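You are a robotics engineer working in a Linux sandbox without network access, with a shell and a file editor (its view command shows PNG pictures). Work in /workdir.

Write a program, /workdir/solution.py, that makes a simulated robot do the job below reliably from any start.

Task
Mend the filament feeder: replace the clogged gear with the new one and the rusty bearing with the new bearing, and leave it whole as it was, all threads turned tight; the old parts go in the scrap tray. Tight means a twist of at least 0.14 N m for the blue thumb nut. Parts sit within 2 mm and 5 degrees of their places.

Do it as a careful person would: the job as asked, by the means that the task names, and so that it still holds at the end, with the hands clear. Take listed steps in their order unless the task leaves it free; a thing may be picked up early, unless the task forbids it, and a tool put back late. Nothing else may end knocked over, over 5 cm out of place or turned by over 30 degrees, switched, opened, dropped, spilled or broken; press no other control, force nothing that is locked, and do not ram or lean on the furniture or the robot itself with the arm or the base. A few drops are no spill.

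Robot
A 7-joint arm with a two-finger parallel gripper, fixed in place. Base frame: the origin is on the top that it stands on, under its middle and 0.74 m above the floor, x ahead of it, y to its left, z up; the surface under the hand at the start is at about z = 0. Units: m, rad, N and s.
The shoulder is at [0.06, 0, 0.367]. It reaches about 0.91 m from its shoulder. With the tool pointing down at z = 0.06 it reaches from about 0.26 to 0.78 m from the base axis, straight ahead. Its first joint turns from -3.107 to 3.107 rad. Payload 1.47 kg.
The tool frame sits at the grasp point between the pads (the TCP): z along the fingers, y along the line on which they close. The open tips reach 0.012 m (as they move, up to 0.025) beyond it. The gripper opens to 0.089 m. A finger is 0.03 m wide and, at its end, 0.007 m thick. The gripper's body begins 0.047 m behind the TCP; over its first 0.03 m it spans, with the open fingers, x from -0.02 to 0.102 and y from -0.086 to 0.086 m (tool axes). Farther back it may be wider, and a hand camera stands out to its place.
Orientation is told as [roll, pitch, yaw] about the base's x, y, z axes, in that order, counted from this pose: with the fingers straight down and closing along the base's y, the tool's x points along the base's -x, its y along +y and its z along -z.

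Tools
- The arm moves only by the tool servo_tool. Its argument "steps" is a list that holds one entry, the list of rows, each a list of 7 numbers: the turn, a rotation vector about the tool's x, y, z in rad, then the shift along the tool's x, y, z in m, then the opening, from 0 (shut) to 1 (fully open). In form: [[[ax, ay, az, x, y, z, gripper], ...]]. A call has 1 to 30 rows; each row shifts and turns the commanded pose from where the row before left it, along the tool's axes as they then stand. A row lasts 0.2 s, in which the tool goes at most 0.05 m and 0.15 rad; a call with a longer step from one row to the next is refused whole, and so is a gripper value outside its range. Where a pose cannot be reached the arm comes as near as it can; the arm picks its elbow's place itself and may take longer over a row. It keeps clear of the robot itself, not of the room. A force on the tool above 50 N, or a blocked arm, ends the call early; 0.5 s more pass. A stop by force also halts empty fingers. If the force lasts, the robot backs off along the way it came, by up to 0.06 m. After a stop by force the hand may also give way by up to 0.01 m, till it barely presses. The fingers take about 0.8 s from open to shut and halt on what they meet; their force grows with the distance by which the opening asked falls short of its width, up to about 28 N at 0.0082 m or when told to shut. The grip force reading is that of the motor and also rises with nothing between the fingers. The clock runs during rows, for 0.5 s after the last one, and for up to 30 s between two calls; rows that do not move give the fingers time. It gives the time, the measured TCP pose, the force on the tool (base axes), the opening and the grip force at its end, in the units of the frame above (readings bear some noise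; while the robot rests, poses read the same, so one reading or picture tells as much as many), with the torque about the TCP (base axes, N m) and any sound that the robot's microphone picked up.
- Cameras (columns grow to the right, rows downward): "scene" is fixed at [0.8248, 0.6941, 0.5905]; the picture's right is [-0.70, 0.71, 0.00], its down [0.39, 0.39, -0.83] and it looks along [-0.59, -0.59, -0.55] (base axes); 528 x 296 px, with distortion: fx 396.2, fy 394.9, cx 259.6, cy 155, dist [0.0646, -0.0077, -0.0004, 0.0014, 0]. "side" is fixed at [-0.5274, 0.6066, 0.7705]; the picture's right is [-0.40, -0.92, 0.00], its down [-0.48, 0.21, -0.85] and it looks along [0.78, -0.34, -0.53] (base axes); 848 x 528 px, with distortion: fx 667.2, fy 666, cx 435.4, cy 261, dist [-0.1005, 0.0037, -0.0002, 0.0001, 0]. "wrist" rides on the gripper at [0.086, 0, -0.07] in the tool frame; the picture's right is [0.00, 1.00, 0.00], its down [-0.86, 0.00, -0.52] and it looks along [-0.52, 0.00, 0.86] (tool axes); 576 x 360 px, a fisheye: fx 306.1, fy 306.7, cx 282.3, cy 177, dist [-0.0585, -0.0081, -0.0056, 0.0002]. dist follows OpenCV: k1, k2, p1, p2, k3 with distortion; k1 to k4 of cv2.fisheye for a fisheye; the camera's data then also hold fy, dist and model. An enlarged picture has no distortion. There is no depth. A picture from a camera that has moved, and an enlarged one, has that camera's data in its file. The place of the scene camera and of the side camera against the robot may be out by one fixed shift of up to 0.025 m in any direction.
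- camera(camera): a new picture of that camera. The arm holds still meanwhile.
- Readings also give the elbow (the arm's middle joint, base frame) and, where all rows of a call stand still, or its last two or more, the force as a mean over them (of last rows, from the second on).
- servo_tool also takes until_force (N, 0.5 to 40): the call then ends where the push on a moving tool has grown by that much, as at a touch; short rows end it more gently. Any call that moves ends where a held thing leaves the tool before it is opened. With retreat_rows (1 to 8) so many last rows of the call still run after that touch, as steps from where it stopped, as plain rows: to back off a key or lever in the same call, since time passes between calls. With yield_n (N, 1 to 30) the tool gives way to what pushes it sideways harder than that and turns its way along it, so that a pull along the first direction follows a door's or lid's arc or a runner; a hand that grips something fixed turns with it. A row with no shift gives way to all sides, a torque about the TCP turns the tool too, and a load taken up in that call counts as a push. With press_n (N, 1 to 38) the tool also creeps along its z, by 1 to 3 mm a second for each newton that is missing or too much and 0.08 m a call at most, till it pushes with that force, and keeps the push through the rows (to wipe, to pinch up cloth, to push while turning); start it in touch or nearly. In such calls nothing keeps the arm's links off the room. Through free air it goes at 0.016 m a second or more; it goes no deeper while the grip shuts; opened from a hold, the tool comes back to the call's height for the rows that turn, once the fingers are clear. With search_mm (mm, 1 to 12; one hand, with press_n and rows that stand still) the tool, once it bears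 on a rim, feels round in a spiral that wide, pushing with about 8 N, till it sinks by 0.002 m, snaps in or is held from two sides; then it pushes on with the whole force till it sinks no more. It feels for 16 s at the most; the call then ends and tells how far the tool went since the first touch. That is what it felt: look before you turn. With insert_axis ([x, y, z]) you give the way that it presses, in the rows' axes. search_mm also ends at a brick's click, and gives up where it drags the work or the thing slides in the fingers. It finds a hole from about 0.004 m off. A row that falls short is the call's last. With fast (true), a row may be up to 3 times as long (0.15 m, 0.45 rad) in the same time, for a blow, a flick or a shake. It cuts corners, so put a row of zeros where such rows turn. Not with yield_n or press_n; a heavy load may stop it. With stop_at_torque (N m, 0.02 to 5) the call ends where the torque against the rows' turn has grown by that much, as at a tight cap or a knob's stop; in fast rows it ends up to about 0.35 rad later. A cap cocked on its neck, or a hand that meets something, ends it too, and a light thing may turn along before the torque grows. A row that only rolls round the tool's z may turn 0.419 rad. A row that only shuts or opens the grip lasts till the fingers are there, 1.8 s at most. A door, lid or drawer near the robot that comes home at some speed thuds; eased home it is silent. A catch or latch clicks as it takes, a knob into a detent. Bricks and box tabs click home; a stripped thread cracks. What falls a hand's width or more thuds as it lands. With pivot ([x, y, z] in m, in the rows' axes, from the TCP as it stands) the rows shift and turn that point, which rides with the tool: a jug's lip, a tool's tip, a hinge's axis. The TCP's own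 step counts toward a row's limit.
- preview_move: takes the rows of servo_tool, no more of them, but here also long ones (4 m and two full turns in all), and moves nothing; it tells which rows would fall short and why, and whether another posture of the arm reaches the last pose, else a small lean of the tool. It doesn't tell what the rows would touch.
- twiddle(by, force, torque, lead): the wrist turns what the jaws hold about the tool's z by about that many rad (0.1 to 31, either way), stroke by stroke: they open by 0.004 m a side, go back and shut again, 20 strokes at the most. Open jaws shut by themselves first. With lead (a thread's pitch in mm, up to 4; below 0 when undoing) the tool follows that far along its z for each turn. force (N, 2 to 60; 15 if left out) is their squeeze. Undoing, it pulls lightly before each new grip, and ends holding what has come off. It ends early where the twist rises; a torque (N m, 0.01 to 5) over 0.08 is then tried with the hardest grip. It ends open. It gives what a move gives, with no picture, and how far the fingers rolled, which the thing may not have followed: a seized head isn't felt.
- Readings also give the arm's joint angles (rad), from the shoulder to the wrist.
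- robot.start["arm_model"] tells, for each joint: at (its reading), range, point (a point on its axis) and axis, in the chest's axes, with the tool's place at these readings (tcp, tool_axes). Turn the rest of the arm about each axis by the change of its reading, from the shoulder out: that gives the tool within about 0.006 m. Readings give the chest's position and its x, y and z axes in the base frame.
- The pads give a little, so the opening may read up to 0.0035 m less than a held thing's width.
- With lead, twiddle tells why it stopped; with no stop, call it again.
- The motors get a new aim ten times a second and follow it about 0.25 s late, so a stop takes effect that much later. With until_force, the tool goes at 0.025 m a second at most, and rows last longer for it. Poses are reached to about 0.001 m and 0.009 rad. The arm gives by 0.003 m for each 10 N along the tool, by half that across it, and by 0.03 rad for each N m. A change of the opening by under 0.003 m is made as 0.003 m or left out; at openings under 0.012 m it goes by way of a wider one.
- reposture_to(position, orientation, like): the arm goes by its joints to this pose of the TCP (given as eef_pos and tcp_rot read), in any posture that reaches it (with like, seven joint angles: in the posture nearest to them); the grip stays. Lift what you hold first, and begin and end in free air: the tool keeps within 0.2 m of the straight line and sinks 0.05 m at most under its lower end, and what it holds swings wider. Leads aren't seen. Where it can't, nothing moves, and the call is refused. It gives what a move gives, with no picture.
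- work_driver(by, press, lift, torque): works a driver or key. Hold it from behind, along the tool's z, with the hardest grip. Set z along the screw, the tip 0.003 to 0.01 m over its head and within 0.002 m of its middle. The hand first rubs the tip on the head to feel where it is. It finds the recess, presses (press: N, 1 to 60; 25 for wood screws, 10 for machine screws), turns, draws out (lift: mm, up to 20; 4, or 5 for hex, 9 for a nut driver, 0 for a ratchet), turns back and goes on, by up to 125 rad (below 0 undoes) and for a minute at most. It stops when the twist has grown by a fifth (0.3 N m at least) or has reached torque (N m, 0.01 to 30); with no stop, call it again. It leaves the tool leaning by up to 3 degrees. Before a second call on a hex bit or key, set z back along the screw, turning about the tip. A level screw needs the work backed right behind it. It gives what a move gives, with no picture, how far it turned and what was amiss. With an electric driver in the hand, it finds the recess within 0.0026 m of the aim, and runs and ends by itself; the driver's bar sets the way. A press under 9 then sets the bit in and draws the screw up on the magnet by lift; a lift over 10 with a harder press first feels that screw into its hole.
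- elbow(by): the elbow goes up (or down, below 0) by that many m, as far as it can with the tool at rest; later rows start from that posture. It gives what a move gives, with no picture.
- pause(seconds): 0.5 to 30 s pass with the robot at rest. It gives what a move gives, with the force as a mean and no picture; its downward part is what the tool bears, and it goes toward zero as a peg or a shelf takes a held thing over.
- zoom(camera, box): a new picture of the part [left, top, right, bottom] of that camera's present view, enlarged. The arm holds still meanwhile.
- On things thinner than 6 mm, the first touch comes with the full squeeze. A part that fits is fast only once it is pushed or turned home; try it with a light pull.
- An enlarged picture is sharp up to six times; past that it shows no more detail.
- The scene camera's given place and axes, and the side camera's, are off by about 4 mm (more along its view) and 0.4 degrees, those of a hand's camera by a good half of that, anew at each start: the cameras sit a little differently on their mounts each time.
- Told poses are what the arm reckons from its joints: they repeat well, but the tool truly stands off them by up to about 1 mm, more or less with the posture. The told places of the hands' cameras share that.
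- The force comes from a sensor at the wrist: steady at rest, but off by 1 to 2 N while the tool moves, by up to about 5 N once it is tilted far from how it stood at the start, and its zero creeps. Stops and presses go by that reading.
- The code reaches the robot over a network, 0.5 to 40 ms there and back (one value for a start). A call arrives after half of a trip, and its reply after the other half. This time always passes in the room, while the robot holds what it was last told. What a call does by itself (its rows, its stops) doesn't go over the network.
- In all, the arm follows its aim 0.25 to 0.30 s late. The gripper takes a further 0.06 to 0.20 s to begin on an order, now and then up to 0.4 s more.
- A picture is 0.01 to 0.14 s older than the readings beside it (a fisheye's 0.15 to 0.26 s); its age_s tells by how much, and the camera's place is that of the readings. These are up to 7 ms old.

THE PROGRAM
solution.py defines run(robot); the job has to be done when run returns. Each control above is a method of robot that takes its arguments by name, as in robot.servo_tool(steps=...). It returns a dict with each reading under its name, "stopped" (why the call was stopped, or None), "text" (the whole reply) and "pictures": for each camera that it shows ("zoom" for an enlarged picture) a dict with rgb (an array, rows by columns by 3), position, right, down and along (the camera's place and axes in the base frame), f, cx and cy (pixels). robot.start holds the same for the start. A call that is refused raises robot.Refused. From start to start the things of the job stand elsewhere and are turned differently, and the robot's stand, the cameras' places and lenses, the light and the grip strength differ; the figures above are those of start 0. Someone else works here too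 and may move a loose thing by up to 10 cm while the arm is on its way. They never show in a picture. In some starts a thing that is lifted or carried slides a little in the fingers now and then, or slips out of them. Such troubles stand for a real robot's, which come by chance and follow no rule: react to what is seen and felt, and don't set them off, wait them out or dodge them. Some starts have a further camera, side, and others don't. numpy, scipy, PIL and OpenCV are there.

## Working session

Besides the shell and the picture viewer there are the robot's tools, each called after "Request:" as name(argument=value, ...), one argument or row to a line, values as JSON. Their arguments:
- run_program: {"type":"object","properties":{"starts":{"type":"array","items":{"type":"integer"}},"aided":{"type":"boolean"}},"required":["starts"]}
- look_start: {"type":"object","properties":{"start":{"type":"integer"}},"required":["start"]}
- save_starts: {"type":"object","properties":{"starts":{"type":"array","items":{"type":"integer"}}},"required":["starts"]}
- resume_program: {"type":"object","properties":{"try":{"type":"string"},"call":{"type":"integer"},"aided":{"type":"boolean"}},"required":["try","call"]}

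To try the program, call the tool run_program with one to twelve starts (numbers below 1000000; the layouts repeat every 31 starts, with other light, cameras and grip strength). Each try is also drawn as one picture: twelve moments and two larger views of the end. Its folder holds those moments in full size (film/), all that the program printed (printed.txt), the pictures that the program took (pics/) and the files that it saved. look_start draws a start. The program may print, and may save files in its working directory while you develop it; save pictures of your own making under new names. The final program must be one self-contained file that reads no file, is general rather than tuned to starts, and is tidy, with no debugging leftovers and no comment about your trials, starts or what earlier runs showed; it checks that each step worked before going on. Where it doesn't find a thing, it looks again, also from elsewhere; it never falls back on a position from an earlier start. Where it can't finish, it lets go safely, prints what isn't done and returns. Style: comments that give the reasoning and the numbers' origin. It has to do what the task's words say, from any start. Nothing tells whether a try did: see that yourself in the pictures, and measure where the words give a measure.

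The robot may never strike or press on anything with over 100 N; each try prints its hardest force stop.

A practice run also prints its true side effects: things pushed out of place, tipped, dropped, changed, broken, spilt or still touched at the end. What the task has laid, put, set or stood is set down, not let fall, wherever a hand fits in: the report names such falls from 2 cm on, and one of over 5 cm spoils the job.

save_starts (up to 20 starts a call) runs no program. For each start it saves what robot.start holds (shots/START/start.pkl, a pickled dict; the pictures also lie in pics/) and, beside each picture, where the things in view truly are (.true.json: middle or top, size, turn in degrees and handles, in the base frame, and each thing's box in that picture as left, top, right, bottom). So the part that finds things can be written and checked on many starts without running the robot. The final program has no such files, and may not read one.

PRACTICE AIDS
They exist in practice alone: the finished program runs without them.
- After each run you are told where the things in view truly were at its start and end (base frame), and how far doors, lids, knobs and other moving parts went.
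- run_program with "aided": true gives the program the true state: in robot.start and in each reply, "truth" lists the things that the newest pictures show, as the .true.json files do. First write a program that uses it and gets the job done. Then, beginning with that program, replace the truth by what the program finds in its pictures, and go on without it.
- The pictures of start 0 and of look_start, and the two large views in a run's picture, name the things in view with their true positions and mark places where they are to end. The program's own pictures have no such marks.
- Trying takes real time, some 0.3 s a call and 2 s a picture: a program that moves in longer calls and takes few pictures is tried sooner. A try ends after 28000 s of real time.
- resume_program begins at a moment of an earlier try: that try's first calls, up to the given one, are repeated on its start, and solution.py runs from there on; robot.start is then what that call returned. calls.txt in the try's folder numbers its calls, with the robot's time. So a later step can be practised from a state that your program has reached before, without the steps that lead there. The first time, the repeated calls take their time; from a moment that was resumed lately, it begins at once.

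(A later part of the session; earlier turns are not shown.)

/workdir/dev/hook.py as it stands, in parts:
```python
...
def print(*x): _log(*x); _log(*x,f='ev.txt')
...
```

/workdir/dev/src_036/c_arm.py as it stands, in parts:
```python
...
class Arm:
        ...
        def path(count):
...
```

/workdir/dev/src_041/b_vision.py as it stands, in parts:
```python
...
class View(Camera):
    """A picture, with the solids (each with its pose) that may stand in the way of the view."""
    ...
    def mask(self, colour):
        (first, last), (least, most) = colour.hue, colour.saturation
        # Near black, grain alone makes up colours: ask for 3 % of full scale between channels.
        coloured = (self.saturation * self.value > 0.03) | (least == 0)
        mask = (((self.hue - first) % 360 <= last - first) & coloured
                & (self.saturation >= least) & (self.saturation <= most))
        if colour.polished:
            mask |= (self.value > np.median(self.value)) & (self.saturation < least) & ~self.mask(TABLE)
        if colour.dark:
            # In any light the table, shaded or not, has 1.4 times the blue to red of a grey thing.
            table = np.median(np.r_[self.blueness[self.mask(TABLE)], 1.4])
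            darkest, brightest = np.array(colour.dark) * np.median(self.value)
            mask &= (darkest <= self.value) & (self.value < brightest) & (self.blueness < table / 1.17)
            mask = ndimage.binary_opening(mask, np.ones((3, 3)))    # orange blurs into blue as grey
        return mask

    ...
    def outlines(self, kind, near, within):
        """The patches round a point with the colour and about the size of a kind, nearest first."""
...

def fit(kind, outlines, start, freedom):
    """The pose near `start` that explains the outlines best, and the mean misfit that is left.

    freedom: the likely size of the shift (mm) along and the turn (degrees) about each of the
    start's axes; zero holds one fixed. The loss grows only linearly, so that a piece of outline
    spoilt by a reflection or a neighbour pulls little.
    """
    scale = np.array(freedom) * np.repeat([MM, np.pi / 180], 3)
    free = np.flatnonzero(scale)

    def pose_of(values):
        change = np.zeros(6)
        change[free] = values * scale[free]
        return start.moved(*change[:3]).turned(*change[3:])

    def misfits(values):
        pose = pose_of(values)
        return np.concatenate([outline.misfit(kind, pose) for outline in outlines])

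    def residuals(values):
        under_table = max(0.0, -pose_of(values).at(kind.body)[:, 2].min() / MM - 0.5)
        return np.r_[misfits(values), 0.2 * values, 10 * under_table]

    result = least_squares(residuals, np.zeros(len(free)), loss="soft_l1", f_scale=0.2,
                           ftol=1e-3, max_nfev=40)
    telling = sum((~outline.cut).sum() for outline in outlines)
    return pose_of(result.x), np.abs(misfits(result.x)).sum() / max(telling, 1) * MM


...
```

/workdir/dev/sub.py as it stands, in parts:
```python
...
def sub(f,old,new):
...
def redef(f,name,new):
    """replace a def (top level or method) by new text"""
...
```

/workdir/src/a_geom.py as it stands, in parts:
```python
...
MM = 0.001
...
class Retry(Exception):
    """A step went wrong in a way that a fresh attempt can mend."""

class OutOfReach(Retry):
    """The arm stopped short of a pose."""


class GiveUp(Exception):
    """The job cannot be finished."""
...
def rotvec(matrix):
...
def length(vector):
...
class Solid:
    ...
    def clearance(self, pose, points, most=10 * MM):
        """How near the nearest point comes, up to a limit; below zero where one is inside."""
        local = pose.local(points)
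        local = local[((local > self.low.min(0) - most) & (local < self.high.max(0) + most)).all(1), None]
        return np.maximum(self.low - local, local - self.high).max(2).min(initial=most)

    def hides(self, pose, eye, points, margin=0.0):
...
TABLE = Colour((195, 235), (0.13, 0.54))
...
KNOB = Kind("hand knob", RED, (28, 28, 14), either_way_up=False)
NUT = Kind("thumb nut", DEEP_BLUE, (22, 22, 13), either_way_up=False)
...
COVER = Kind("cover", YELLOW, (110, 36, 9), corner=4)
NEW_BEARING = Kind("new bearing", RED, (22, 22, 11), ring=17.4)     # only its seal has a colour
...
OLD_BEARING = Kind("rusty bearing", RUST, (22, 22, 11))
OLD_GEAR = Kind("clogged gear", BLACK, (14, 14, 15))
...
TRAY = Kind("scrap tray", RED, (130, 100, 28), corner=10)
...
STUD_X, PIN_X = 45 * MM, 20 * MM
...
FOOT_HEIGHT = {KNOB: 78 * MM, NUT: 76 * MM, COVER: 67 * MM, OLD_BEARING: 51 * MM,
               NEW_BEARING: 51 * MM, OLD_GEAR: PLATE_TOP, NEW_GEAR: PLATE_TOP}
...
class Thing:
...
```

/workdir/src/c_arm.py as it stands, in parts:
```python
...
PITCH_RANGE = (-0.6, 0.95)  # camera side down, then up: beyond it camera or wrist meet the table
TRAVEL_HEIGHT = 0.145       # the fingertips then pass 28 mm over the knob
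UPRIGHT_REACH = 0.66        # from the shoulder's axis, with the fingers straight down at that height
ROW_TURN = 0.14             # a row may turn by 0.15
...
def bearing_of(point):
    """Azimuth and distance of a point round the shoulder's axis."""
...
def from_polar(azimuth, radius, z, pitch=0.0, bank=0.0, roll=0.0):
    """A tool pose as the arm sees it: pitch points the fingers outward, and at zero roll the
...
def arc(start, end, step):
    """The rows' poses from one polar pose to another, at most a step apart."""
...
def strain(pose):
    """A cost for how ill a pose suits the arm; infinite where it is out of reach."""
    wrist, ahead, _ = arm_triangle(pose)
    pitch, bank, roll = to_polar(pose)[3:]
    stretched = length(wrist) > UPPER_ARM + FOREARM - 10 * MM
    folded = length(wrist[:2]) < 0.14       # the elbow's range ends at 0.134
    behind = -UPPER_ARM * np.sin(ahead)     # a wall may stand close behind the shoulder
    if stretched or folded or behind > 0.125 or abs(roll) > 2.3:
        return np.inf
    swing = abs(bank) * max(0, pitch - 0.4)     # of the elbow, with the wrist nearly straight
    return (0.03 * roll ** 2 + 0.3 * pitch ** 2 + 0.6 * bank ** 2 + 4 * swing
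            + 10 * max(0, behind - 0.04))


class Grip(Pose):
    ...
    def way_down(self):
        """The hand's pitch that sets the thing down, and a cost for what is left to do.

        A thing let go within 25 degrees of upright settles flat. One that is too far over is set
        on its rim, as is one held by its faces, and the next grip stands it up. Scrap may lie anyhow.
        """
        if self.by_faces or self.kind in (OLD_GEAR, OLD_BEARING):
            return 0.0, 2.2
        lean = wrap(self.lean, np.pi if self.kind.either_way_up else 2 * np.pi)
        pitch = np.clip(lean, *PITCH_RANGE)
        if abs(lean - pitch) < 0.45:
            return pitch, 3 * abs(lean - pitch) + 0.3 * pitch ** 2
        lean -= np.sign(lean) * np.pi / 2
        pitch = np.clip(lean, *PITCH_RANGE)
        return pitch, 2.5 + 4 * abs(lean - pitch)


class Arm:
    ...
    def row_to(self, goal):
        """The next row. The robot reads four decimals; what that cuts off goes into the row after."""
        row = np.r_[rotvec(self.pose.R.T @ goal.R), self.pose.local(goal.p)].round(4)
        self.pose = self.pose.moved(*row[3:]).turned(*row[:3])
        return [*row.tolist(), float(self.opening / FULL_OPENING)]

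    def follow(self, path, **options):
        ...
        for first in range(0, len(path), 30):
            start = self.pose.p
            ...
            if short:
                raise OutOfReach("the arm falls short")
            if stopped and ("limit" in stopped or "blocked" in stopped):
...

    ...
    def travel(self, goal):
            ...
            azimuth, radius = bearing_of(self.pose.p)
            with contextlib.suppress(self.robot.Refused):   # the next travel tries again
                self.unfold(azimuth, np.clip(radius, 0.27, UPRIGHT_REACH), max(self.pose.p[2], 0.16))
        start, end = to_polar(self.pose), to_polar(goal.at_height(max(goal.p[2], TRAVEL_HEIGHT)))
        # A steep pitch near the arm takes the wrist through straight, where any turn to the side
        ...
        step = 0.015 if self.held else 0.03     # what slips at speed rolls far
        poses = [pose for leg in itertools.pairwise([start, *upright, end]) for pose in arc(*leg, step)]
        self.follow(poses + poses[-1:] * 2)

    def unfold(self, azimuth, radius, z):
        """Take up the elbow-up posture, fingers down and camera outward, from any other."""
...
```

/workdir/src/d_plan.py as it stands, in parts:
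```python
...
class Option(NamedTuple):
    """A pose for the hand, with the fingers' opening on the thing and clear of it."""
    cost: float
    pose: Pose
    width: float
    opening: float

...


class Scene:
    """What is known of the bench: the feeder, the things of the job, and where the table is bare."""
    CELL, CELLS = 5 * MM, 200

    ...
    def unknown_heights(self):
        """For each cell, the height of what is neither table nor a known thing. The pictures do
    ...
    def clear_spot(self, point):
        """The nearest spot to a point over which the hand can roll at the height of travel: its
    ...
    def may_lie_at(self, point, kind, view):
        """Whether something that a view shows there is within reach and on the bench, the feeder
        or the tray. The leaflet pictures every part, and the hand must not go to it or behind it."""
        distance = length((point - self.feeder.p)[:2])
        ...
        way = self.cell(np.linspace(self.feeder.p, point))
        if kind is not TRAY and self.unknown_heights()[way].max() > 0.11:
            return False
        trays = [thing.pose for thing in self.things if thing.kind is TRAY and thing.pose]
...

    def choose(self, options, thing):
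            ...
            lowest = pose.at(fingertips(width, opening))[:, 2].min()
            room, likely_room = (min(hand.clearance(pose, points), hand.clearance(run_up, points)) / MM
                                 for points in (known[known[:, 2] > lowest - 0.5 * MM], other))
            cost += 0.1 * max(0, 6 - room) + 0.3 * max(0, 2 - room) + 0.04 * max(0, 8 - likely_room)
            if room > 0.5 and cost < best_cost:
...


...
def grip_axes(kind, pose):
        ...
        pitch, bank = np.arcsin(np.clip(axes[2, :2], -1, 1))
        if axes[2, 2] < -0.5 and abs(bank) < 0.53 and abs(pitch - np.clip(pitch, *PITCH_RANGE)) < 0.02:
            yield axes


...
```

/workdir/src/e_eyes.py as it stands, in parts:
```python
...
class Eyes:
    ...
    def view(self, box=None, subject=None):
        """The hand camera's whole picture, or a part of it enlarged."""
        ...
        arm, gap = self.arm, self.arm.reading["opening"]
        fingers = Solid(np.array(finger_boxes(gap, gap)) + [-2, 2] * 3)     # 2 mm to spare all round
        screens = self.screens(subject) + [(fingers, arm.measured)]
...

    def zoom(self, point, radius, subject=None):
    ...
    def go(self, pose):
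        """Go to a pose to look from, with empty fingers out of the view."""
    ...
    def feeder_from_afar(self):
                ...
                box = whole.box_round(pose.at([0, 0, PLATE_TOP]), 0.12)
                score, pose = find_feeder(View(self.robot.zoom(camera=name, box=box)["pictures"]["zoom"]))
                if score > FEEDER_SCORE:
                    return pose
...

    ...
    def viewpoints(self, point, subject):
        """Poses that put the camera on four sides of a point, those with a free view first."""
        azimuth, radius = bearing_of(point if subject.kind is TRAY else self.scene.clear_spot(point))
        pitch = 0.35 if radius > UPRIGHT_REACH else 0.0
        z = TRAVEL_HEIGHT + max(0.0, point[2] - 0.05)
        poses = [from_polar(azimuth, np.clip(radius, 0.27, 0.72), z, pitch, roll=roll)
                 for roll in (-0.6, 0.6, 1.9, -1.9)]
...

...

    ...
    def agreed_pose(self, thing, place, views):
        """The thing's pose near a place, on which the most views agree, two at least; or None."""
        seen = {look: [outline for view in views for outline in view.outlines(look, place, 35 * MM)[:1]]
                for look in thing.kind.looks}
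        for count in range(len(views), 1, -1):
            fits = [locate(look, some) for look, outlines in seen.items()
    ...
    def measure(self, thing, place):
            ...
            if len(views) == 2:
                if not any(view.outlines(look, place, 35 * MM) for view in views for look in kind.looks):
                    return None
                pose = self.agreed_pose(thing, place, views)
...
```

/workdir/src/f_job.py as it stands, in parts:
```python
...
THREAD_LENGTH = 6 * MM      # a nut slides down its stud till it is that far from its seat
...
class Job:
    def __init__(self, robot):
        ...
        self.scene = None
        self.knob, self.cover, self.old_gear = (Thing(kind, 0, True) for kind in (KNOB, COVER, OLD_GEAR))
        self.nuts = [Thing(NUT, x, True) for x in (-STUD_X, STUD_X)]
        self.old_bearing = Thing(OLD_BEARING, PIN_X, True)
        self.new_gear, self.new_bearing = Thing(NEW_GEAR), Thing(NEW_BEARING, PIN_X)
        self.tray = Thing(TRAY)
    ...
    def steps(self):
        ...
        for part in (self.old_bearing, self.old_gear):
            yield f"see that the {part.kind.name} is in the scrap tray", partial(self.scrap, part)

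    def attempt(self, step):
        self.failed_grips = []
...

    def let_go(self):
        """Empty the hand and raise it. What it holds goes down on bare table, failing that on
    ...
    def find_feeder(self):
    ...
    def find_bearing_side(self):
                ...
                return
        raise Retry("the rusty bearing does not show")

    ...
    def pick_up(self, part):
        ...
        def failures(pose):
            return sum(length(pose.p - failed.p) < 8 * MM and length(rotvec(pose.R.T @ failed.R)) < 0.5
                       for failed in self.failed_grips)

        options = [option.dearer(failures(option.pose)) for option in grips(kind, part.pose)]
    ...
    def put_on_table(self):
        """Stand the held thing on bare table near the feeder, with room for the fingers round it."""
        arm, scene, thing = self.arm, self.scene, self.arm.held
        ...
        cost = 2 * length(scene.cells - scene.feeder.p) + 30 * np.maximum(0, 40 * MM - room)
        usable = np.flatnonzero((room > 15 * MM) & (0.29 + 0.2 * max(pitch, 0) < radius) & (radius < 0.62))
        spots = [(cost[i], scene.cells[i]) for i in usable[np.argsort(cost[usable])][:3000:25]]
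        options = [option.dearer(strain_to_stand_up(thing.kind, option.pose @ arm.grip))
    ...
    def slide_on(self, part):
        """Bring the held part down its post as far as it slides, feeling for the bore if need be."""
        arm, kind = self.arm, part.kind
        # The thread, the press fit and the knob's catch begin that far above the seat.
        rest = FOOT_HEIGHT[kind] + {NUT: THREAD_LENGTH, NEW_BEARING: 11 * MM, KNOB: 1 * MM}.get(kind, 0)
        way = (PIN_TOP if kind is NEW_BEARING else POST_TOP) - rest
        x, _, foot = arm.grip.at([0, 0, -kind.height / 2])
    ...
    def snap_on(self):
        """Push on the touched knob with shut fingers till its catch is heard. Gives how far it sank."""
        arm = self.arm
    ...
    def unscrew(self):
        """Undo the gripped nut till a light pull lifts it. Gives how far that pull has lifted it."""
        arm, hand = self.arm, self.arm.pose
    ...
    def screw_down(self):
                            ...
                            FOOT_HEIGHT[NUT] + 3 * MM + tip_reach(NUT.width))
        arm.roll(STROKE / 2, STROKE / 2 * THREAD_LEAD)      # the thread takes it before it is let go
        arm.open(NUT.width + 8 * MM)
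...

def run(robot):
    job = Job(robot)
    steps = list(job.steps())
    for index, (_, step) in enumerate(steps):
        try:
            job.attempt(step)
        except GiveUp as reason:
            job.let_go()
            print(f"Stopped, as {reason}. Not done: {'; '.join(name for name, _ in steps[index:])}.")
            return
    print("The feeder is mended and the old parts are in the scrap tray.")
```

```bash
cd /workdir && python - <<'E'
import sys;sys.path.insert(0,'dev')
from sub import *
A,B,C,D,E_,F='a_geom.py b_vision.py c_arm.py d_plan.py e_eyes.py f_job.py'.split()
sub(A,'''class OutOfReach(Retry):
    """The arm stopped short of a pose."""


''','')
sub(C,'raise OutOfReach(','raise Retry(')
sub(A,"""        local = local[((local > self.low.min(0) - most) & (local < self.high.max(0) + most)).all(1), None]
        return np.maximum(self.low - local, local - self.high).max(2).min(initial=most)
""","""        close = ((local > self.low.min(0) - most) & (local < self.high.max(0) + most)).all(1)
        local = local[close, None]
        return np.maximum(self.low - local, local - self.high).max(2).min(initial=most)
""")
sub(B,"""            mask |= (self.value > np.median(self.value)) & (self.saturation < least) & ~self.mask(TABLE)
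""","""            glare = (self.value > np.median(self.value)) & (self.saturation < least)
            mask |= glare & ~self.mask(TABLE)
""")
sub(B,"""            mask &= (darkest <= self.value) & (self.value < brightest) & (self.blueness < table / 1.17)
""","""            mask &= (darkest <= self.value) & (self.value < brightest)
""")
sub(B,"""            table = np.median(np.r_[self.blueness[self.mask(TABLE)], 1.4])
""","""            table = np.median(np.r_[self.blueness[self.mask(TABLE)], 1.4])
            mask &= self.blueness < table / 1.17
""")
sub(C,"UPRIGHT_REACH = 0.66        # from the shoulder's axis, with the fingers straight down at that height","UPRIGHT_REACH = 0.66        # from the shoulder's axis, fingers straight down at that height")
sub(C,"""        on its rim, as is one held by its faces, and the next grip stands it up. Scrap may lie anyhow.
""","""        on its rim, as is one held by its faces, and the next grip stands it up; that costs more
        than any lean that settles. Scrap may lie anyhow.
""")
sub(C,'''"""The next row. The robot reads four decimals; what that cuts off goes into the row after."""''','''"""The next row. The robot reads four decimals; the rest goes into the row after."""''')
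sub(C,"""            with contextlib.suppress(self.robot.Refused):   # the next travel tries again
                self.unfold(azimuth, np.clip(radius, 0.27, UPRIGHT_REACH), max(self.pose.p[2], 0.16))
""","""            radius = np.clip(radius, LEAST_REACH, UPRIGHT_REACH)
            with contextlib.suppress(self.robot.Refused):   # the next travel tries again
                self.unfold(azimuth, radius, max(self.pose.p[2], TRAVEL_HEIGHT + 15 * MM))
""")
sub(C,"UPRIGHT_REACH = 0.66        # from the shoulder's axis, fingers straight down at that height\n","UPRIGHT_REACH = 0.66        # from the shoulder's axis, fingers straight down at that height\nLEAST_REACH = 0.27          # any nearer, the elbow leans far out behind the shoulder\n")
sub(E_,"np.clip(radius, 0.27, 0.72)","np.clip(radius, LEAST_REACH, 0.72)")
sub(C,"""        poses = [pose for leg in itertools.pairwise([start, *upright, end]) for pose in arc(*leg, step)]
""","""        legs = itertools.pairwise([start, *upright, end])
        poses = [pose for leg in legs for pose in arc(*leg, step)]
""")
sub(C,'''    """A cost for how ill a pose suits the arm; infinite where it is out of reach."""''','''    """A cost for how ill a pose suits the arm; infinite where it is out of reach.

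    Roll, pitch and bank alone cost less than a further grip would (1), so they only break ties.
    An elbow that swings out towards the leaflet or the wall costs more.
    """''')
sub(D,'''    """A pose for the hand, with the fingers' opening on the thing and clear of it."""''','''    """A pose for the hand, with the fingers' opening on the thing and clear of it.

    Costs weigh risk against bother: 1 is as bad as having to put a thing down and take it anew.
    """''')
sub(D,'''"""What is known of the bench: the feeder, the things of the job, and where the table is bare."""''','''"""What is known of the bench: the feeder, the job's things, and where the table is bare."""''')
sub(D,'''        or the tray. The leaflet pictures every part, and the hand must not go to it or behind it."""''','''        or the tray. The leaflet pictures every part; the hand must not go to it or behind it."""''')
sub(D,"""        if kind is not TRAY and self.unknown_heights()[way].max() > 0.11:
""","""        # By its width the block for spares counts as 0.09 m high, and a tray not yet found as more.
        if kind is not TRAY and self.unknown_heights()[way].max() > 0.11:
""")
sub(D,"""            room, likely_room = (min(hand.clearance(pose, points), hand.clearance(run_up, points)) / MM
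                                 for points in (known[known[:, 2] > lowest - 0.5 * MM], other))
""","""            room, likely_room = (min(hand.clearance(end, points) for end in (pose, run_up)) / MM
                                 for points in (known[known[:, 2] > lowest - 0.5 * MM], other))
            # Places are known to about 1 mm: 6 mm of room is ample, and under 2 mm is a risk.
""")
sub(D,"""        if axes[2, 2] < -0.5 and abs(bank) < 0.53 and abs(pitch - np.clip(pitch, *PITCH_RANGE)) < 0.02:
""","""        in_range = abs(pitch - np.clip(pitch, *PITCH_RANGE)) < 0.02
        # Banked by over 30 degrees, the lower finger meets the table before it gets round a thing.
        if axes[2, 2] < -0.5 and in_range and abs(bank) < 0.53:
""")
sub(E_,"+ [-2, 2] * 3)     # 2 mm to spare all round","+ [-2, 2] * 3)     # with 2 mm to spare")
sub(E_,"""                score, pose = find_feeder(View(self.robot.zoom(camera=name, box=box)["pictures"]["zoom"]))
""","""                enlarged = View(self.robot.zoom(camera=name, box=box)["pictures"]["zoom"])
                score, pose = find_feeder(enlarged)
""")
sub(E_,"""        azimuth, radius = bearing_of(point if subject.kind is TRAY else self.scene.clear_spot(point))
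        pitch = 0.35 if radius > UPRIGHT_REACH else 0.0
""","""        spot = point if subject.kind is TRAY else self.scene.clear_spot(point)
        azimuth, radius = bearing_of(spot)
        pitch = 0.35 if radius > UPRIGHT_REACH else 0.0     # leaning so, the hand reaches 0.72 m
""")
sub(E_,"""        seen = {look: [outline for view in views for outline in view.outlines(look, place, 35 * MM)[:1]]
                for look in thing.kind.looks}
""","""        seen = nearest_outlines(thing.kind, place, views)
""")
sub(E_,"""                if not any(view.outlines(look, place, 35 * MM) for view in views for look in kind.looks):
""","""                if not any(nearest_outlines(kind, place, views).values()):
""")
sub(B,'''def fit(kind, outlines, start, freedom):''','''def nearest_outlines(kind, place, views):
    """For each way in which a kind can be told, the outline next to a place in each view."""
    return {look: [outline for view in views for outline in view.outlines(look, place, 35 * MM)[:1]]
            for look in kind.looks}


def fit(kind, outlines, start, freedom):''')
sub(F,"""        self.knob, self.cover, self.old_gear = (Thing(kind, 0, True) for kind in (KNOB, COVER, OLD_GEAR))
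        self.nuts = [Thing(NUT, x, True) for x in (-STUD_X, STUD_X)]
        self.old_bearing = Thing(OLD_BEARING, PIN_X, True)
""","""        self.knob, self.cover = Thing(KNOB, fitted=True), Thing(COVER, fitted=True)
        self.nuts = [Thing(NUT, x, fitted=True) for x in (-STUD_X, STUD_X)]
        self.old_gear = Thing(OLD_GEAR, fitted=True)
        self.old_bearing = Thing(OLD_BEARING, PIN_X, fitted=True)
""")
sub(F,"""            return sum(length(pose.p - failed.p) < 8 * MM and length(rotvec(pose.R.T @ failed.R)) < 0.5
                       for failed in self.failed_grips)
""","""            return sum(length(rotvec(pose.R.T @ failed.R)) < 0.5
                       for failed in self.failed_grips if length(pose.p - failed.p) < 8 * MM)
""")
sub(F,'''"""Stand the held thing on bare table near the feeder, with room for the fingers round it."""''','''"""Stand the held thing on bare table near the feeder, with room for the open fingers."""''')
sub(F,"""        usable = np.flatnonzero((room > 15 * MM) & (0.29 + 0.2 * max(pitch, 0) < radius) & (radius < 0.62))
""","""        nearest = 0.29 + 0.2 * max(pitch, 0)    # fingers that point outward bring the wrist inward
        usable = np.flatnonzero((room > 15 * MM) & (nearest < radius) & (radius < 0.62))
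""")
sub(F,'''"""Bring the held part down its post as far as it slides, feeling for the bore if need be."""''','''"""Bring the held part down its post as far as it slides; feel for the bore if need be."""''')
sub(F,"""        rest = FOOT_HEIGHT[kind] + {NUT: THREAD_LENGTH, NEW_BEARING: 11 * MM, KNOB: 1 * MM}.get(kind, 0)
""","""        catch = {NUT: THREAD_LENGTH, NEW_BEARING: 11 * MM, KNOB: 1 * MM}.get(kind, 0)
        rest = FOOT_HEIGHT[kind] + catch
""")
sub(F,'''"""Push on the touched knob with shut fingers till its catch is heard. Gives how far it sank."""''','''"""Push on the knob with shut fingers till its catch is heard. Gives how far it sank."""''')
sub(F,'''"""Undo the gripped nut till a light pull lifts it. Gives how far that pull has lifted it."""''','''"""Undo the gripped nut till a light pull lifts it. Gives how far that pull lifted it."""''')
sub(F,"THREAD_LEAD)      # the thread takes it before it is let go","THREAD_LEAD)      # so that the thread holds it")
redef(F,'run','''
def run(robot):
    job = Job(robot)
    steps = list(job.steps())
    for index, (_, step) in enumerate(steps):
        try:
            job.attempt(step)
        except GiveUp as reason:
            job.let_go()
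            left = "; ".join(name for name, _ in steps[index:])
            print(f"Stopped, as {reason}. Not done: {left}.")
            return
    print("The feeder is mended and the old parts are in the scrap tray.")
''')
sub(F,'''            yield f"see that the {part.kind.name} is in the scrap tray", partial(self.scrap, part)
''','''            yield f"see that the {part.kind.name} is in the scrap tray", partial(self.scrap, part)
        yield "take the hand away", self.stand_clear
''')
sub(F,'''    def let_go(self):''','''    def stand_clear(self):
        """End high over the bench, half way out, where the elbow stands over the shoulder."""
        self.eyes.go(from_polar(bearing_of(self.scene.feeder.p)[0], 0.42, 0.3))

    def let_go(self):''')
E
dev/build.sh; awk 'length>100{print FNR":"length": "$0}' solution.py; tail -c 200 solution.py | cat -A | tail -2; python -c "import solution"; grep -n -i -E "start [0-9]|trial|practice|earlier run|debug|truth|open\(['\"]" solution.py; python --version
```

```text
1734 solution.py
            return$
    print("The feeder is mended and the old parts are in the scrap tray.")$
Python 3.13.15
```

```bash
cd /workdir && cp solution.py dev/sol_045.py && rm -rf dev/src_045 && cp -r src dev/src_045 && python -c "
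print([31*(40+7*i)+l for i,l in enumerate([0,1,2,3,4,6,7,8,14,15,16,17])]); print([31*(300+11*i)+l for i,l in enumerate([19,22,23,25,26,27,29,5,20,12,24,30])])"
```

```text
[1240, 1458, 1676, 1894, 2112, 2331, 2549, 2767, 2990, 3208, 3426, 3644]
[9319, 9663, 10005, 10348, 10690, 11032, 11375, 11692, 12048, 12381, 12734, 13081]
```

Request:
run_program(
  starts=[1240,1458,1676,1894,2112,2331,2549,2767,2990,3208,3426,3644],
)

```text
start 1240: the program ran to its end; ended at 1008 s after 664 calls; force stops 0; side effects: none; picture: runs/045_start1240/film.png
truly, at the start (base frame, m): new gear middle [0.405, 0.263, 0.008], turned 177.0 degrees; new bearing middle [0.455, 0.369, 0.006], turned -163.0 degrees; feeder cover middle [0.38, 0.175, 0.072], turned 180.0 degrees; blue thumb nut middle [0.425, 0.175, 0.082], turned 180.0 degrees; blue thumb nut middle [0.335, 0.175, 0.082], turned 180.0 degrees; red hand knob middle [0.38, 0.175, 0.085], turned 180.0 degrees; feeder scrap top [0.265, 0.128, 0.004], turned -60.0 degrees; leaflet middle [0.393, -0.111, 0.133], turned -168.0 degrees; scrap tray middle [0.265, 0.128, 0.014], turned -60.0 degrees; spares block middle [0.58, 0.215, 0.006], turned 180.0 degrees
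truly, at the end (base frame, m): new gear middle [0.38, 0.175, 0.057], turned 140.0 degrees; new bearing middle [0.36, 0.175, 0.057], turned -157.0 degrees; feeder cover middle [0.381, 0.175, 0.071], turned -180.0 degrees; blue thumb nut middle [0.335, 0.175, 0.082], turned -155.0 degrees; blue thumb nut middle [0.425, 0.175, 0.083], turned -157.0 degrees; red hand knob middle [0.38, 0.175, 0.085], turned -102.0 degrees; clogged gear middle [0.266, 0.154, 0.012], turned -128.0 degrees; rusty bearing middle [0.295, 0.119, 0.01], turned -168.0 degrees; feeder scrap top [0.265, 0.128, 0.004], turned -60.0 degrees; spares block middle [0.58, 0.215, 0.006], turned 180.0 degrees; scrap tray middle [0.265, 0.128, 0.014], turned -60.0 degrees; leaflet middle [0.393, -0.111, 0.133], turned -168.0 degrees
The feeder is mended and the old parts are in the scrap tray.

start 1458: the program ran to its end; ended at 1055 s after 715 calls; force stops 0; side effects: none; picture: runs/045_start1458/film.png
truly, at the start (base frame, m): new gear middle [0.305, -0.211, 0.008], turned -60.0 degrees; new bearing middle [0.464, -0.107, 0.006], turned 148.0 degrees; feeder cover middle [0.392, -0.145, 0.072], turned 135.0 degrees; blue thumb nut middle [0.424, -0.177, 0.082], turned 135.0 degrees; blue thumb nut middle [0.361, -0.113, 0.082], turned 135.0 degrees; red hand knob middle [0.392, -0.145, 0.085], turned 135.0 degrees; feeder scrap top [0.271, -0.083, 0.004], turned -97.0 degrees; spares block middle [0.562, -0.258, 0.006], turned 135.0 degrees; scrap tray middle [0.271, -0.083, 0.014], turned -97.0 degrees; leaflet middle [0.201, -0.391, 0.133], turned 136.0 degrees
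truly, at the end (base frame, m): new gear middle [0.393, -0.145, 0.057], turned -67.0 degrees; new bearing middle [0.379, -0.131, 0.057], turned 111.0 degrees; feeder cover middle [0.393, -0.145, 0.071], turned 135.0 degrees; blue thumb nut middle [0.424, -0.177, 0.083], turned 159.0 degrees; blue thumb nut middle [0.361, -0.113, 0.082], turned 147.0 degrees; red hand knob middle [0.392, -0.145, 0.085], turned 67.0 degrees; clogged gear middle [0.295, -0.063, 0.012], turned 165.0 degrees; rusty bearing middle [0.281, -0.106, 0.01], turned 154.0 degrees; feeder scrap top [0.271, -0.083, 0.004], turned -97.0 degrees; spares block middle [0.562, -0.258, 0.006], turned 135.0 degrees; scrap tray middle [0.271, -0.083, 0.014], turned -97.0 degrees; leaflet middle [0.201, -0.391, 0.133], turned 136.0 degrees
Again: the thumb nut left the fingers.
The feeder is mended and the old parts are in the scrap tray.

start 1676: the program ran to its end; ended at 1030 s after 659 calls; force stops 0; side effects: none; picture: runs/045_start1676/film.png
truly, at the start (base frame, m): new gear middle [0.216, -0.242, 0.008], turned -104.0 degrees; new bearing middle [0.38, -0.166, 0.006], turned -81.0 degrees; feeder cover middle [0.27, -0.125, 0.072], turned 0.0 degrees; blue thumb nut middle [0.225, -0.125, 0.082], turned 0.0 degrees; blue thumb nut middle [0.315, -0.125, 0.082], turned 0.0 degrees; red hand knob middle [0.27, -0.125, 0.085], turned 0.0 degrees; rusty bearing middle [0.29, -0.125, 0.057], turned 0.0 degrees; feeder scrap top [0.5, -0.095, 0.004], turned 0.0 degrees; spares block middle [0.07, -0.165, 0.006], turned 0.0 degrees; scrap tray middle [0.5, -0.095, 0.014], turned 0.0 degrees
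truly, at the end (base frame, m): new gear middle [0.27, -0.125, 0.057], turned -45.0 degrees; new bearing middle [0.29, -0.125, 0.057], turned -55.0 degrees; feeder cover middle [0.27, -0.125, 0.071], turned 0.0 degrees; blue thumb nut middle [0.225, -0.125, 0.083], turned 33.0 degrees; blue thumb nut middle [0.315, -0.125, 0.082], turned 19.0 degrees; red hand knob middle [0.27, -0.125, 0.085], turned -13.0 degrees; clogged gear middle [0.521, -0.095, 0.012], turned -11.0 degrees; rusty bearing middle [0.476, -0.094, 0.01], turned -13.0 degrees; feeder scrap top [0.5, -0.095, 0.004], turned 0.0 degrees; scrap tray middle [0.5, -0.095, 0.014], turned 0.0 degrees; pleated filter middle [0.74, -0.15, 0.025], turned 2.0 degrees; filter grille middle [0.76, -0.235, 0.025], turned 3.0 degrees
Again: the new bearing is no longer where it was.
The feeder is mended and the old parts are in the scrap tray.

start 1894: the program ran to its end; ended at 1021 s after 676 calls; force stops 0; side effects: none; picture: runs/045_start1894/film.png
truly, at the start (base frame, m): new gear middle [0.208, -0.185, 0.008], turned -11.0 degrees; new bearing middle [0.278, -0.249, 0.006], turned 63.0 degrees; feeder cover middle [0.32, -0.175, 0.072], turned 0.0 degrees; blue thumb nut middle [0.275, -0.175, 0.082], turned 0.0 degrees; blue thumb nut middle [0.365, -0.175, 0.082], turned 0.0 degrees; red hand knob middle [0.32, -0.175, 0.085], turned 0.0 degrees; feeder scrap top [0.55, -0.145, 0.004], turned 0.0 degrees; scrap tray middle [0.55, -0.145, 0.014], turned 0.0 degrees; leaflet middle [0.428, 0.102, 0.133], turned -14.0 degrees
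truly, at the end (base frame, m): new gear middle [0.32, -0.175, 0.057], turned 19.0 degrees; new bearing middle [0.34, -0.175, 0.057], turned 113.0 degrees; feeder cover middle [0.32, -0.175, 0.072], turned 0.0 degrees; blue thumb nut middle [0.275, -0.175, 0.083], turned -85.0 degrees; blue thumb nut middle [0.365, -0.175, 0.082], turned 14.0 degrees; red hand knob middle [0.32, -0.175, 0.085], turned -13.0 degrees; clogged gear middle [0.572, -0.145, 0.012], turned -15.0 degrees; rusty bearing middle [0.526, -0.143, 0.01], turned -17.0 degrees; feeder scrap top [0.55, -0.145, 0.004], turned 0.0 degrees; scrap tray middle [0.55, -0.145, 0.014], turned 0.0 degrees; leaflet middle [0.428, 0.102, 0.133], turned -14.0 degrees; spares block middle [0.12, -0.215, 0.006], turned 0.0 degrees
The feeder is mended and the old parts are in the scrap tray.

start 2112: the program ran to its end; ended at 1078 s after 703 calls; force stops 0; side effects: none; picture: runs/045_start2112/film.png
truly, at the start (base frame, m): new gear middle [0.533, 0.18, 0.008], turned 61.0 degrees; new bearing middle [0.716, 0.191, 0.006], turned -168.0 degrees; feeder cover middle [0.43, 0.175, 0.072], turned -180.0 degrees; blue thumb nut middle [0.475, 0.175, 0.082], turned -180.0 degrees; blue thumb nut middle [0.385, 0.175, 0.082], turned -180.0 degrees; red hand knob middle [0.43, 0.175, 0.085], turned -180.0 degrees; clogged gear middle [0.43, 0.175, 0.057], turned -180.0 degrees; rusty bearing middle [0.41, 0.175, 0.057], turned -180.0 degrees; feeder scrap top [0.2, 0.145, 0.004], turned -180.0 degrees; leaflet middle [0.392, -0.086, 0.133], turned -169.0 degrees
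truly, at the end (base frame, m): new gear middle [0.43, 0.175, 0.057], turned 61.0 degrees; new bearing middle [0.41, 0.175, 0.057], turned 165.0 degrees; feeder cover middle [0.431, 0.175, 0.071], turned 180.0 degrees; blue thumb nut middle [0.385, 0.175, 0.082], turned -162.0 degrees; blue thumb nut middle [0.475, 0.175, 0.083], turned -163.0 degrees; red hand knob middle [0.43, 0.175, 0.085], turned 163.0 degrees; clogged gear middle [0.167, 0.136, 0.012], turned -151.0 degrees; rusty bearing middle [0.235, 0.151, 0.01], turned -169.0 degrees; feeder scrap top [0.2, 0.145, 0.004], turned -180.0 degrees; leaflet middle [0.392, -0.086, 0.133], turned -169.0 degrees; spares block middle [0.63, 0.215, 0.006], turned -180.0 degrees; scrap tray middle [0.2, 0.145, 0.014], turned -180.0 degrees
The feeder is mended and the old parts are in the scrap tray.

start 2331: the program ran to its end; ended at 1093 s after 708 calls; force stops 0; side effects: none; picture: runs/045_start2331/film.png
truly, at the start (base frame, m): new gear middle [0.232, -0.183, 0.008], turned 66.0 degrees; new bearing middle [0.423, 0.033, 0.006], turned 150.0 degrees; feeder cover middle [0.35, 0.103, 0.072], turned 45.0 degrees; blue thumb nut middle [0.318, 0.071, 0.082], turned 45.0 degrees; blue thumb nut middle [0.382, 0.134, 0.082], turned 45.0 degrees; red hand knob middle [0.35, 0.103, 0.085], turned 45.0 degrees; clogged gear middle [0.35, 0.103, 0.057], turned 45.0 degrees; rusty bearing middle [0.364, 0.117, 0.057], turned 45.0 degrees; feeder scrap top [0.464, 0.188, 0.004], turned 128.0 degrees; spares block middle [0.237, -0.067, 0.006], turned 45.0 degrees
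truly, at the end (base frame, m): new gear middle [0.35, 0.103, 0.057], turned 161.0 degrees; new bearing middle [0.364, 0.116, 0.057], turned -162.0 degrees; feeder cover middle [0.35, 0.102, 0.072], turned 45.0 degrees; blue thumb nut middle [0.318, 0.071, 0.083], turned 72.0 degrees; blue thumb nut middle [0.382, 0.134, 0.082], turned 56.0 degrees; red hand knob middle [0.35, 0.103, 0.085], turned 35.0 degrees; clogged gear middle [0.45, 0.206, 0.012], turned 28.0 degrees; rusty bearing middle [0.477, 0.17, 0.01], turned 22.0 degrees; feeder scrap top [0.464, 0.188, 0.004], turned 128.0 degrees; scrap tray middle [0.464, 0.188, 0.014], turned 128.0 degrees; leaflet middle [0.255, 0.362, 0.133], turned 64.0 degrees; spares block middle [0.237, -0.067, 0.006], turned 45.0 degrees
The feeder is mended and the old parts are in the scrap tray.

start 2549: the program ran to its end; ended at 1036 s after 684 calls; force stops 0; side effects: none; picture: runs/045_start2549/film.png
truly, at the start (base frame, m): new gear middle [0.285, -0.425, 0.008], turned -102.0 degrees; new bearing middle [0.223, -0.185, 0.006], turned -62.0 degrees; feeder cover middle [0.18, -0.286, 0.072], turned 135.0 degrees; blue thumb nut middle [0.212, -0.318, 0.082], turned 135.0 degrees; blue thumb nut middle [0.149, -0.255, 0.082], turned 135.0 degrees; red hand knob middle [0.18, -0.286, 0.085], turned 135.0 degrees; rusty bearing middle [0.166, -0.272, 0.057], turned 135.0 degrees; feeder scrap top [0.074, -0.209, 0.004], turned -143.0 degrees; leaflet middle [-0.027, -0.453, 0.133], turned 142.0 degrees; scrap tray middle [0.074, -0.209, 0.014], turned -143.0 degrees
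truly, at the end (base frame, m): new gear middle [0.18, -0.287, 0.057], turned -37.0 degrees; new bearing middle [0.166, -0.272, 0.057], turned -69.0 degrees; feeder cover middle [0.18, -0.287, 0.071], turned 135.0 degrees; blue thumb nut middle [0.212, -0.318, 0.082], turned 136.0 degrees; blue thumb nut middle [0.149, -0.255, 0.082], turned 145.0 degrees; red hand knob middle [0.18, -0.286, 0.085], turned 140.0 degrees; clogged gear middle [0.092, -0.189, 0.012], turned 92.0 degrees; rusty bearing middle [0.068, -0.238, 0.01], turned 122.0 degrees; feeder scrap top [0.074, -0.209, 0.004], turned -143.0 degrees; spares block middle [0.35, -0.399, 0.006], turned 135.0 degrees; leaflet middle [-0.027, -0.453, 0.133], turned 142.0 degrees; scrap tray middle [0.074, -0.209, 0.014], turned -143.0 degrees
The feeder is mended and the old parts are in the scrap tray.

start 2767: the program ran to its end; ended at 1118 s after 698 calls; force stops 1, the hardest at 50 N; side effects: none; picture: runs/045_start2767/film.png
truly, at the start (base frame, m): new gear middle [0.368, -0.183, 0.008], turned -159.0 degrees; new bearing middle [0.285, -0.258, 0.006], turned 89.0 degrees; feeder cover middle [0.27, -0.125, 0.072], turned 0.0 degrees; blue thumb nut middle [0.225, -0.125, 0.082], turned 0.0 degrees; blue thumb nut middle [0.315, -0.125, 0.082], turned 0.0 degrees; red hand knob middle [0.27, -0.125, 0.085], turned 0.0 degrees; rusty bearing middle [0.29, -0.125, 0.057], turned 0.0 degrees; feeder scrap top [0.5, -0.095, 0.004], turned 0.0 degrees; scrap tray middle [0.5, -0.095, 0.014], turned 0.0 degrees; leaflet middle [0.37, 0.16, 0.133], turned 0.0 degrees; pleated filter middle [0.74, -0.15, 0.025], turned 2.0 degrees; filter grille middle [0.76, -0.235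, 0.025], turned 3.0 degrees
truly, at the end (base frame, m): new gear middle [0.27, -0.125, 0.057], turned -128.0 degrees; new bearing middle [0.29, -0.125, 0.057], turned 158.0 degrees; feeder cover middle [0.27, -0.126, 0.072], turned 0.0 degrees; blue thumb nut middle [0.225, -0.125, 0.083], turned 36.0 degrees; blue thumb nut middle [0.315, -0.125, 0.082], turned 19.0 degrees; red hand knob middle [0.27, -0.125, 0.085], turned -12.0 degrees; clogged gear middle [0.522, -0.095, 0.012], turned -10.0 degrees; rusty bearing middle [0.478, -0.095, 0.01], turned -13.0 degrees; feeder scrap top [0.5, -0.095, 0.004], turned 0.0 degrees; scrap tray middle [0.5, -0.095, 0.014], turned 0.0 degrees; pleated filter middle [0.74, -0.15, 0.025], turned 2.0 degrees; leaflet middle [0.37, 0.16, 0.133], turned 0.0 degrees; filter grille middle [0.76, -0.235, 0.025], turned 3.0 degrees
Again: the hand has met something.
The feeder is mended and the old parts are in the scrap tray.

start 2990: the program ran to its end; ended at 1016 s after 674 calls; force stops 0; side effects: none; picture: runs/045_start2990/film.png
truly, at the start (base frame, m): new gear middle [0.2, -0.584, 0.008], turned 117.0 degrees; new bearing middle [0.385, -0.351, 0.006], turned 174.0 degrees; feeder cover middle [0.225, -0.43, 0.072], turned 90.0 degrees; blue thumb nut middle [0.225, -0.475, 0.082], turned 90.0 degrees; blue thumb nut middle [0.225, -0.385, 0.082], turned 90.0 degrees; red hand knob middle [0.225, -0.43, 0.085], turned 90.0 degrees; feeder scrap top [0.195, -0.2, 0.004], turned 90.0 degrees; leaflet middle [-0.038, -0.487, 0.133], turned 107.0 degrees
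truly, at the end (base frame, m): new bearing middle [0.225, -0.41, 0.057], turned 168.0 degrees; feeder cover middle [0.225, -0.431, 0.072], turned 90.0 degrees; blue thumb nut middle [0.225, -0.475, 0.083], turned -149.0 degrees; blue thumb nut middle [0.225, -0.385, 0.082], turned 101.0 degrees; red hand knob middle [0.225, -0.43, 0.085], turned 71.0 degrees; clogged gear middle [0.21, -0.192, 0.012], turned 68.0 degrees; rusty bearing middle [0.195, -0.222, 0.01], turned 122.0 degrees; feeder scrap top [0.195, -0.2, 0.004], turned 90.0 degrees; leaflet middle [-0.038, -0.487, 0.133], turned 107.0 degrees; scrap tray middle [0.195, -0.2, 0.014], turned 90.0 degrees; spares block middle [0.265, -0.63, 0.006], turned 90.0 degrees
Again: the new gear is no longer where it was.
The feeder is mended and the old parts are in the scrap tray.

start 3208: the program ran to its end; ended at 1047 s after 661 calls; force stops 0; side effects: none; picture: runs/045_start3208/film.png
truly, at the start (base frame, m): new gear middle [0.297, -0.43, 0.008], turned -148.0 degrees; new bearing middle [0.357, -0.4, 0.006], turned -71.0 degrees; feeder cover middle [0.225, -0.43, 0.072], turned 90.0 degrees; blue thumb nut middle [0.225, -0.475, 0.082], turned 90.0 degrees; blue thumb nut middle [0.225, -0.385, 0.082], turned 90.0 degrees; red hand knob middle [0.225, -0.43, 0.085], turned 90.0 degrees; feeder scrap top [0.195, -0.2, 0.004], turned 90.0 degrees; scrap tray middle [0.195, -0.2, 0.014], turned 90.0 degrees; pleated filter middle [0.25, 0.04, 0.025], turned 92.0 degrees; filter grille middle [0.335, 0.06, 0.025], turned 93.0 degrees
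truly, at the end (base frame, m): new gear middle [0.225, -0.43, 0.057], turned 172.0 degrees; new bearing middle [0.225, -0.41, 0.057], turned -100.0 degrees; feeder cover middle [0.225, -0.43, 0.071], turned 89.0 degrees; blue thumb nut middle [0.225, -0.475, 0.083], turned 110.0 degrees; blue thumb nut middle [0.225, -0.385, 0.082], turned 109.0 degrees; red hand knob middle [0.225, -0.43, 0.085], turned 76.0 degrees; clogged gear middle [0.209, -0.191, 0.012], turned 68.0 degrees; rusty bearing middle [0.194, -0.222, 0.01], turned 122.0 degrees; feeder scrap top [0.195, -0.2, 0.004], turned 90.0 degrees; leaflet middle [0.0, -0.502, 0.133], turned 87.0 degrees; scrap tray middle [0.195, -0.2, 0.014], turned 90.0 degrees; spares block middle [0.265, -0.63, 0.006], turned 90.0 degrees
Again: something is in the way of the hand.
The feeder is mended and the old parts are in the scrap tray.

start 3426: the program ran to its end; ended at 1004 s after 670 calls; force stops 0; side effects: none; picture: runs/045_start3426/film.png
truly, at the start (base frame, m): new gear middle [0.318, 0.172, 0.008], turned 175.0 degrees; new bearing middle [0.298, 0.109, 0.006], turned 160.0 degrees; feeder cover middle [0.175, 0.32, 0.072], turned 90.0 degrees; blue thumb nut middle [0.175, 0.275, 0.082], turned 90.0 degrees; blue thumb nut middle [0.175, 0.365, 0.082], turned 90.0 degrees; red hand knob middle [0.175, 0.32, 0.085], turned 90.0 degrees; feeder scrap top [0.145, 0.55, 0.004], turned 90.0 degrees; spares block middle [0.215, 0.12, 0.006], turned 90.0 degrees
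truly, at the end (base frame, m): new gear middle [0.175, 0.32, 0.057], turned -105.0 degrees; new bearing middle [0.175, 0.34, 0.057], turned -116.0 degrees; feeder cover middle [0.175, 0.32, 0.071], turned 89.0 degrees; blue thumb nut middle [0.175, 0.275, 0.083], turned -2.0 degrees; blue thumb nut middle [0.175, 0.365, 0.082], turned 121.0 degrees; red hand knob middle [0.175, 0.32, 0.085], turned 86.0 degrees; clogged gear middle [0.145, 0.571, 0.012], turned 81.0 degrees; rusty bearing middle [0.145, 0.527, 0.01], turned 81.0 degrees; feeder scrap top [0.145, 0.55, 0.004], turned 90.0 degrees; leaflet middle [-0.05, 0.464, 0.133], turned 94.0 degrees; scrap tray middle [0.145, 0.55, 0.014], turned 90.0 degrees; spares block middle [0.215, 0.12, 0.006], turned 90.0 degrees
The feeder is mended and the old parts are in the scrap tray.

start 3644: the program ran to its end; ended at 1093 s after 725 calls; force stops 0; side effects: none; picture: runs/045_start3644/film.png
truly, at the start (base frame, m): new gear middle [0.277, 0.278, 0.008], turned -168.0 degrees; new bearing middle [0.4, 0.181, 0.006], turned 124.0 degrees; feeder cover middle [0.286, 0.18, 0.072], turned -135.0 degrees; blue thumb nut middle [0.318, 0.212, 0.082], turned -135.0 degrees; blue thumb nut middle [0.255, 0.148, 0.082], turned -135.0 degrees; red hand knob middle [0.286, 0.18, 0.085], turned -135.0 degrees; feeder scrap top [0.341, 0.106, 0.004], turned -137.0 degrees; spares block middle [0.4, 0.35, 0.006], turned -135.0 degrees; scrap tray middle [0.341, 0.106, 0.014], turned -137.0 degrees
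truly, at the end (base frame, m): new gear middle [0.286, 0.18, 0.057], turned -173.0 degrees; new bearing middle [0.272, 0.166, 0.057], turned 147.0 degrees; feeder cover middle [0.286, 0.181, 0.071], turned -135.0 degrees; blue thumb nut middle [0.255, 0.148, 0.082], turned -120.0 degrees; blue thumb nut middle [0.318, 0.212, 0.083], turned -109.0 degrees; red hand knob middle [0.286, 0.18, 0.085], turned -139.0 degrees; clogged gear middle [0.357, 0.121, 0.012], turned -143.0 degrees; rusty bearing middle [0.325, 0.091, 0.01], turned -146.0 degrees; feeder scrap top [0.341, 0.106, 0.004], turned -137.0 degrees; spares block middle [0.4, 0.35, 0.006], turned -135.0 degrees; scrap tray middle [0.341, 0.106, 0.014], turned -137.0 degrees; leaflet middle [0.49, -0.015, 0.133], turned -127.0 degrees
The feeder is mended and the old parts are in the scrap tray.
```

```bash
cd /workdir; ls runs | tail -15; cmp solution.py dev/sol_045.py && echo same; cat runs/045_start2767/printed.txt; echo ----; cat runs/045_start3208/printed.txt; echo; ls runs/045_start2767
```

```text
043_start174
043_start178
044_start148
045_start1240
045_start1458
045_start1676
045_start1894
045_start2112
045_start2331
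045_start2549
045_start2767
045_start2990
045_start3208
045_start3426
045_start3644
same
Again: the hand has met something.
The feeder is mended and the old parts are in the scrap tray.
----
Again: something is in the way of the hand.
The feeder is mended and the old parts are in the scrap tray.

calls.txt
film
film.png
pics
printed.txt
solution.py
```

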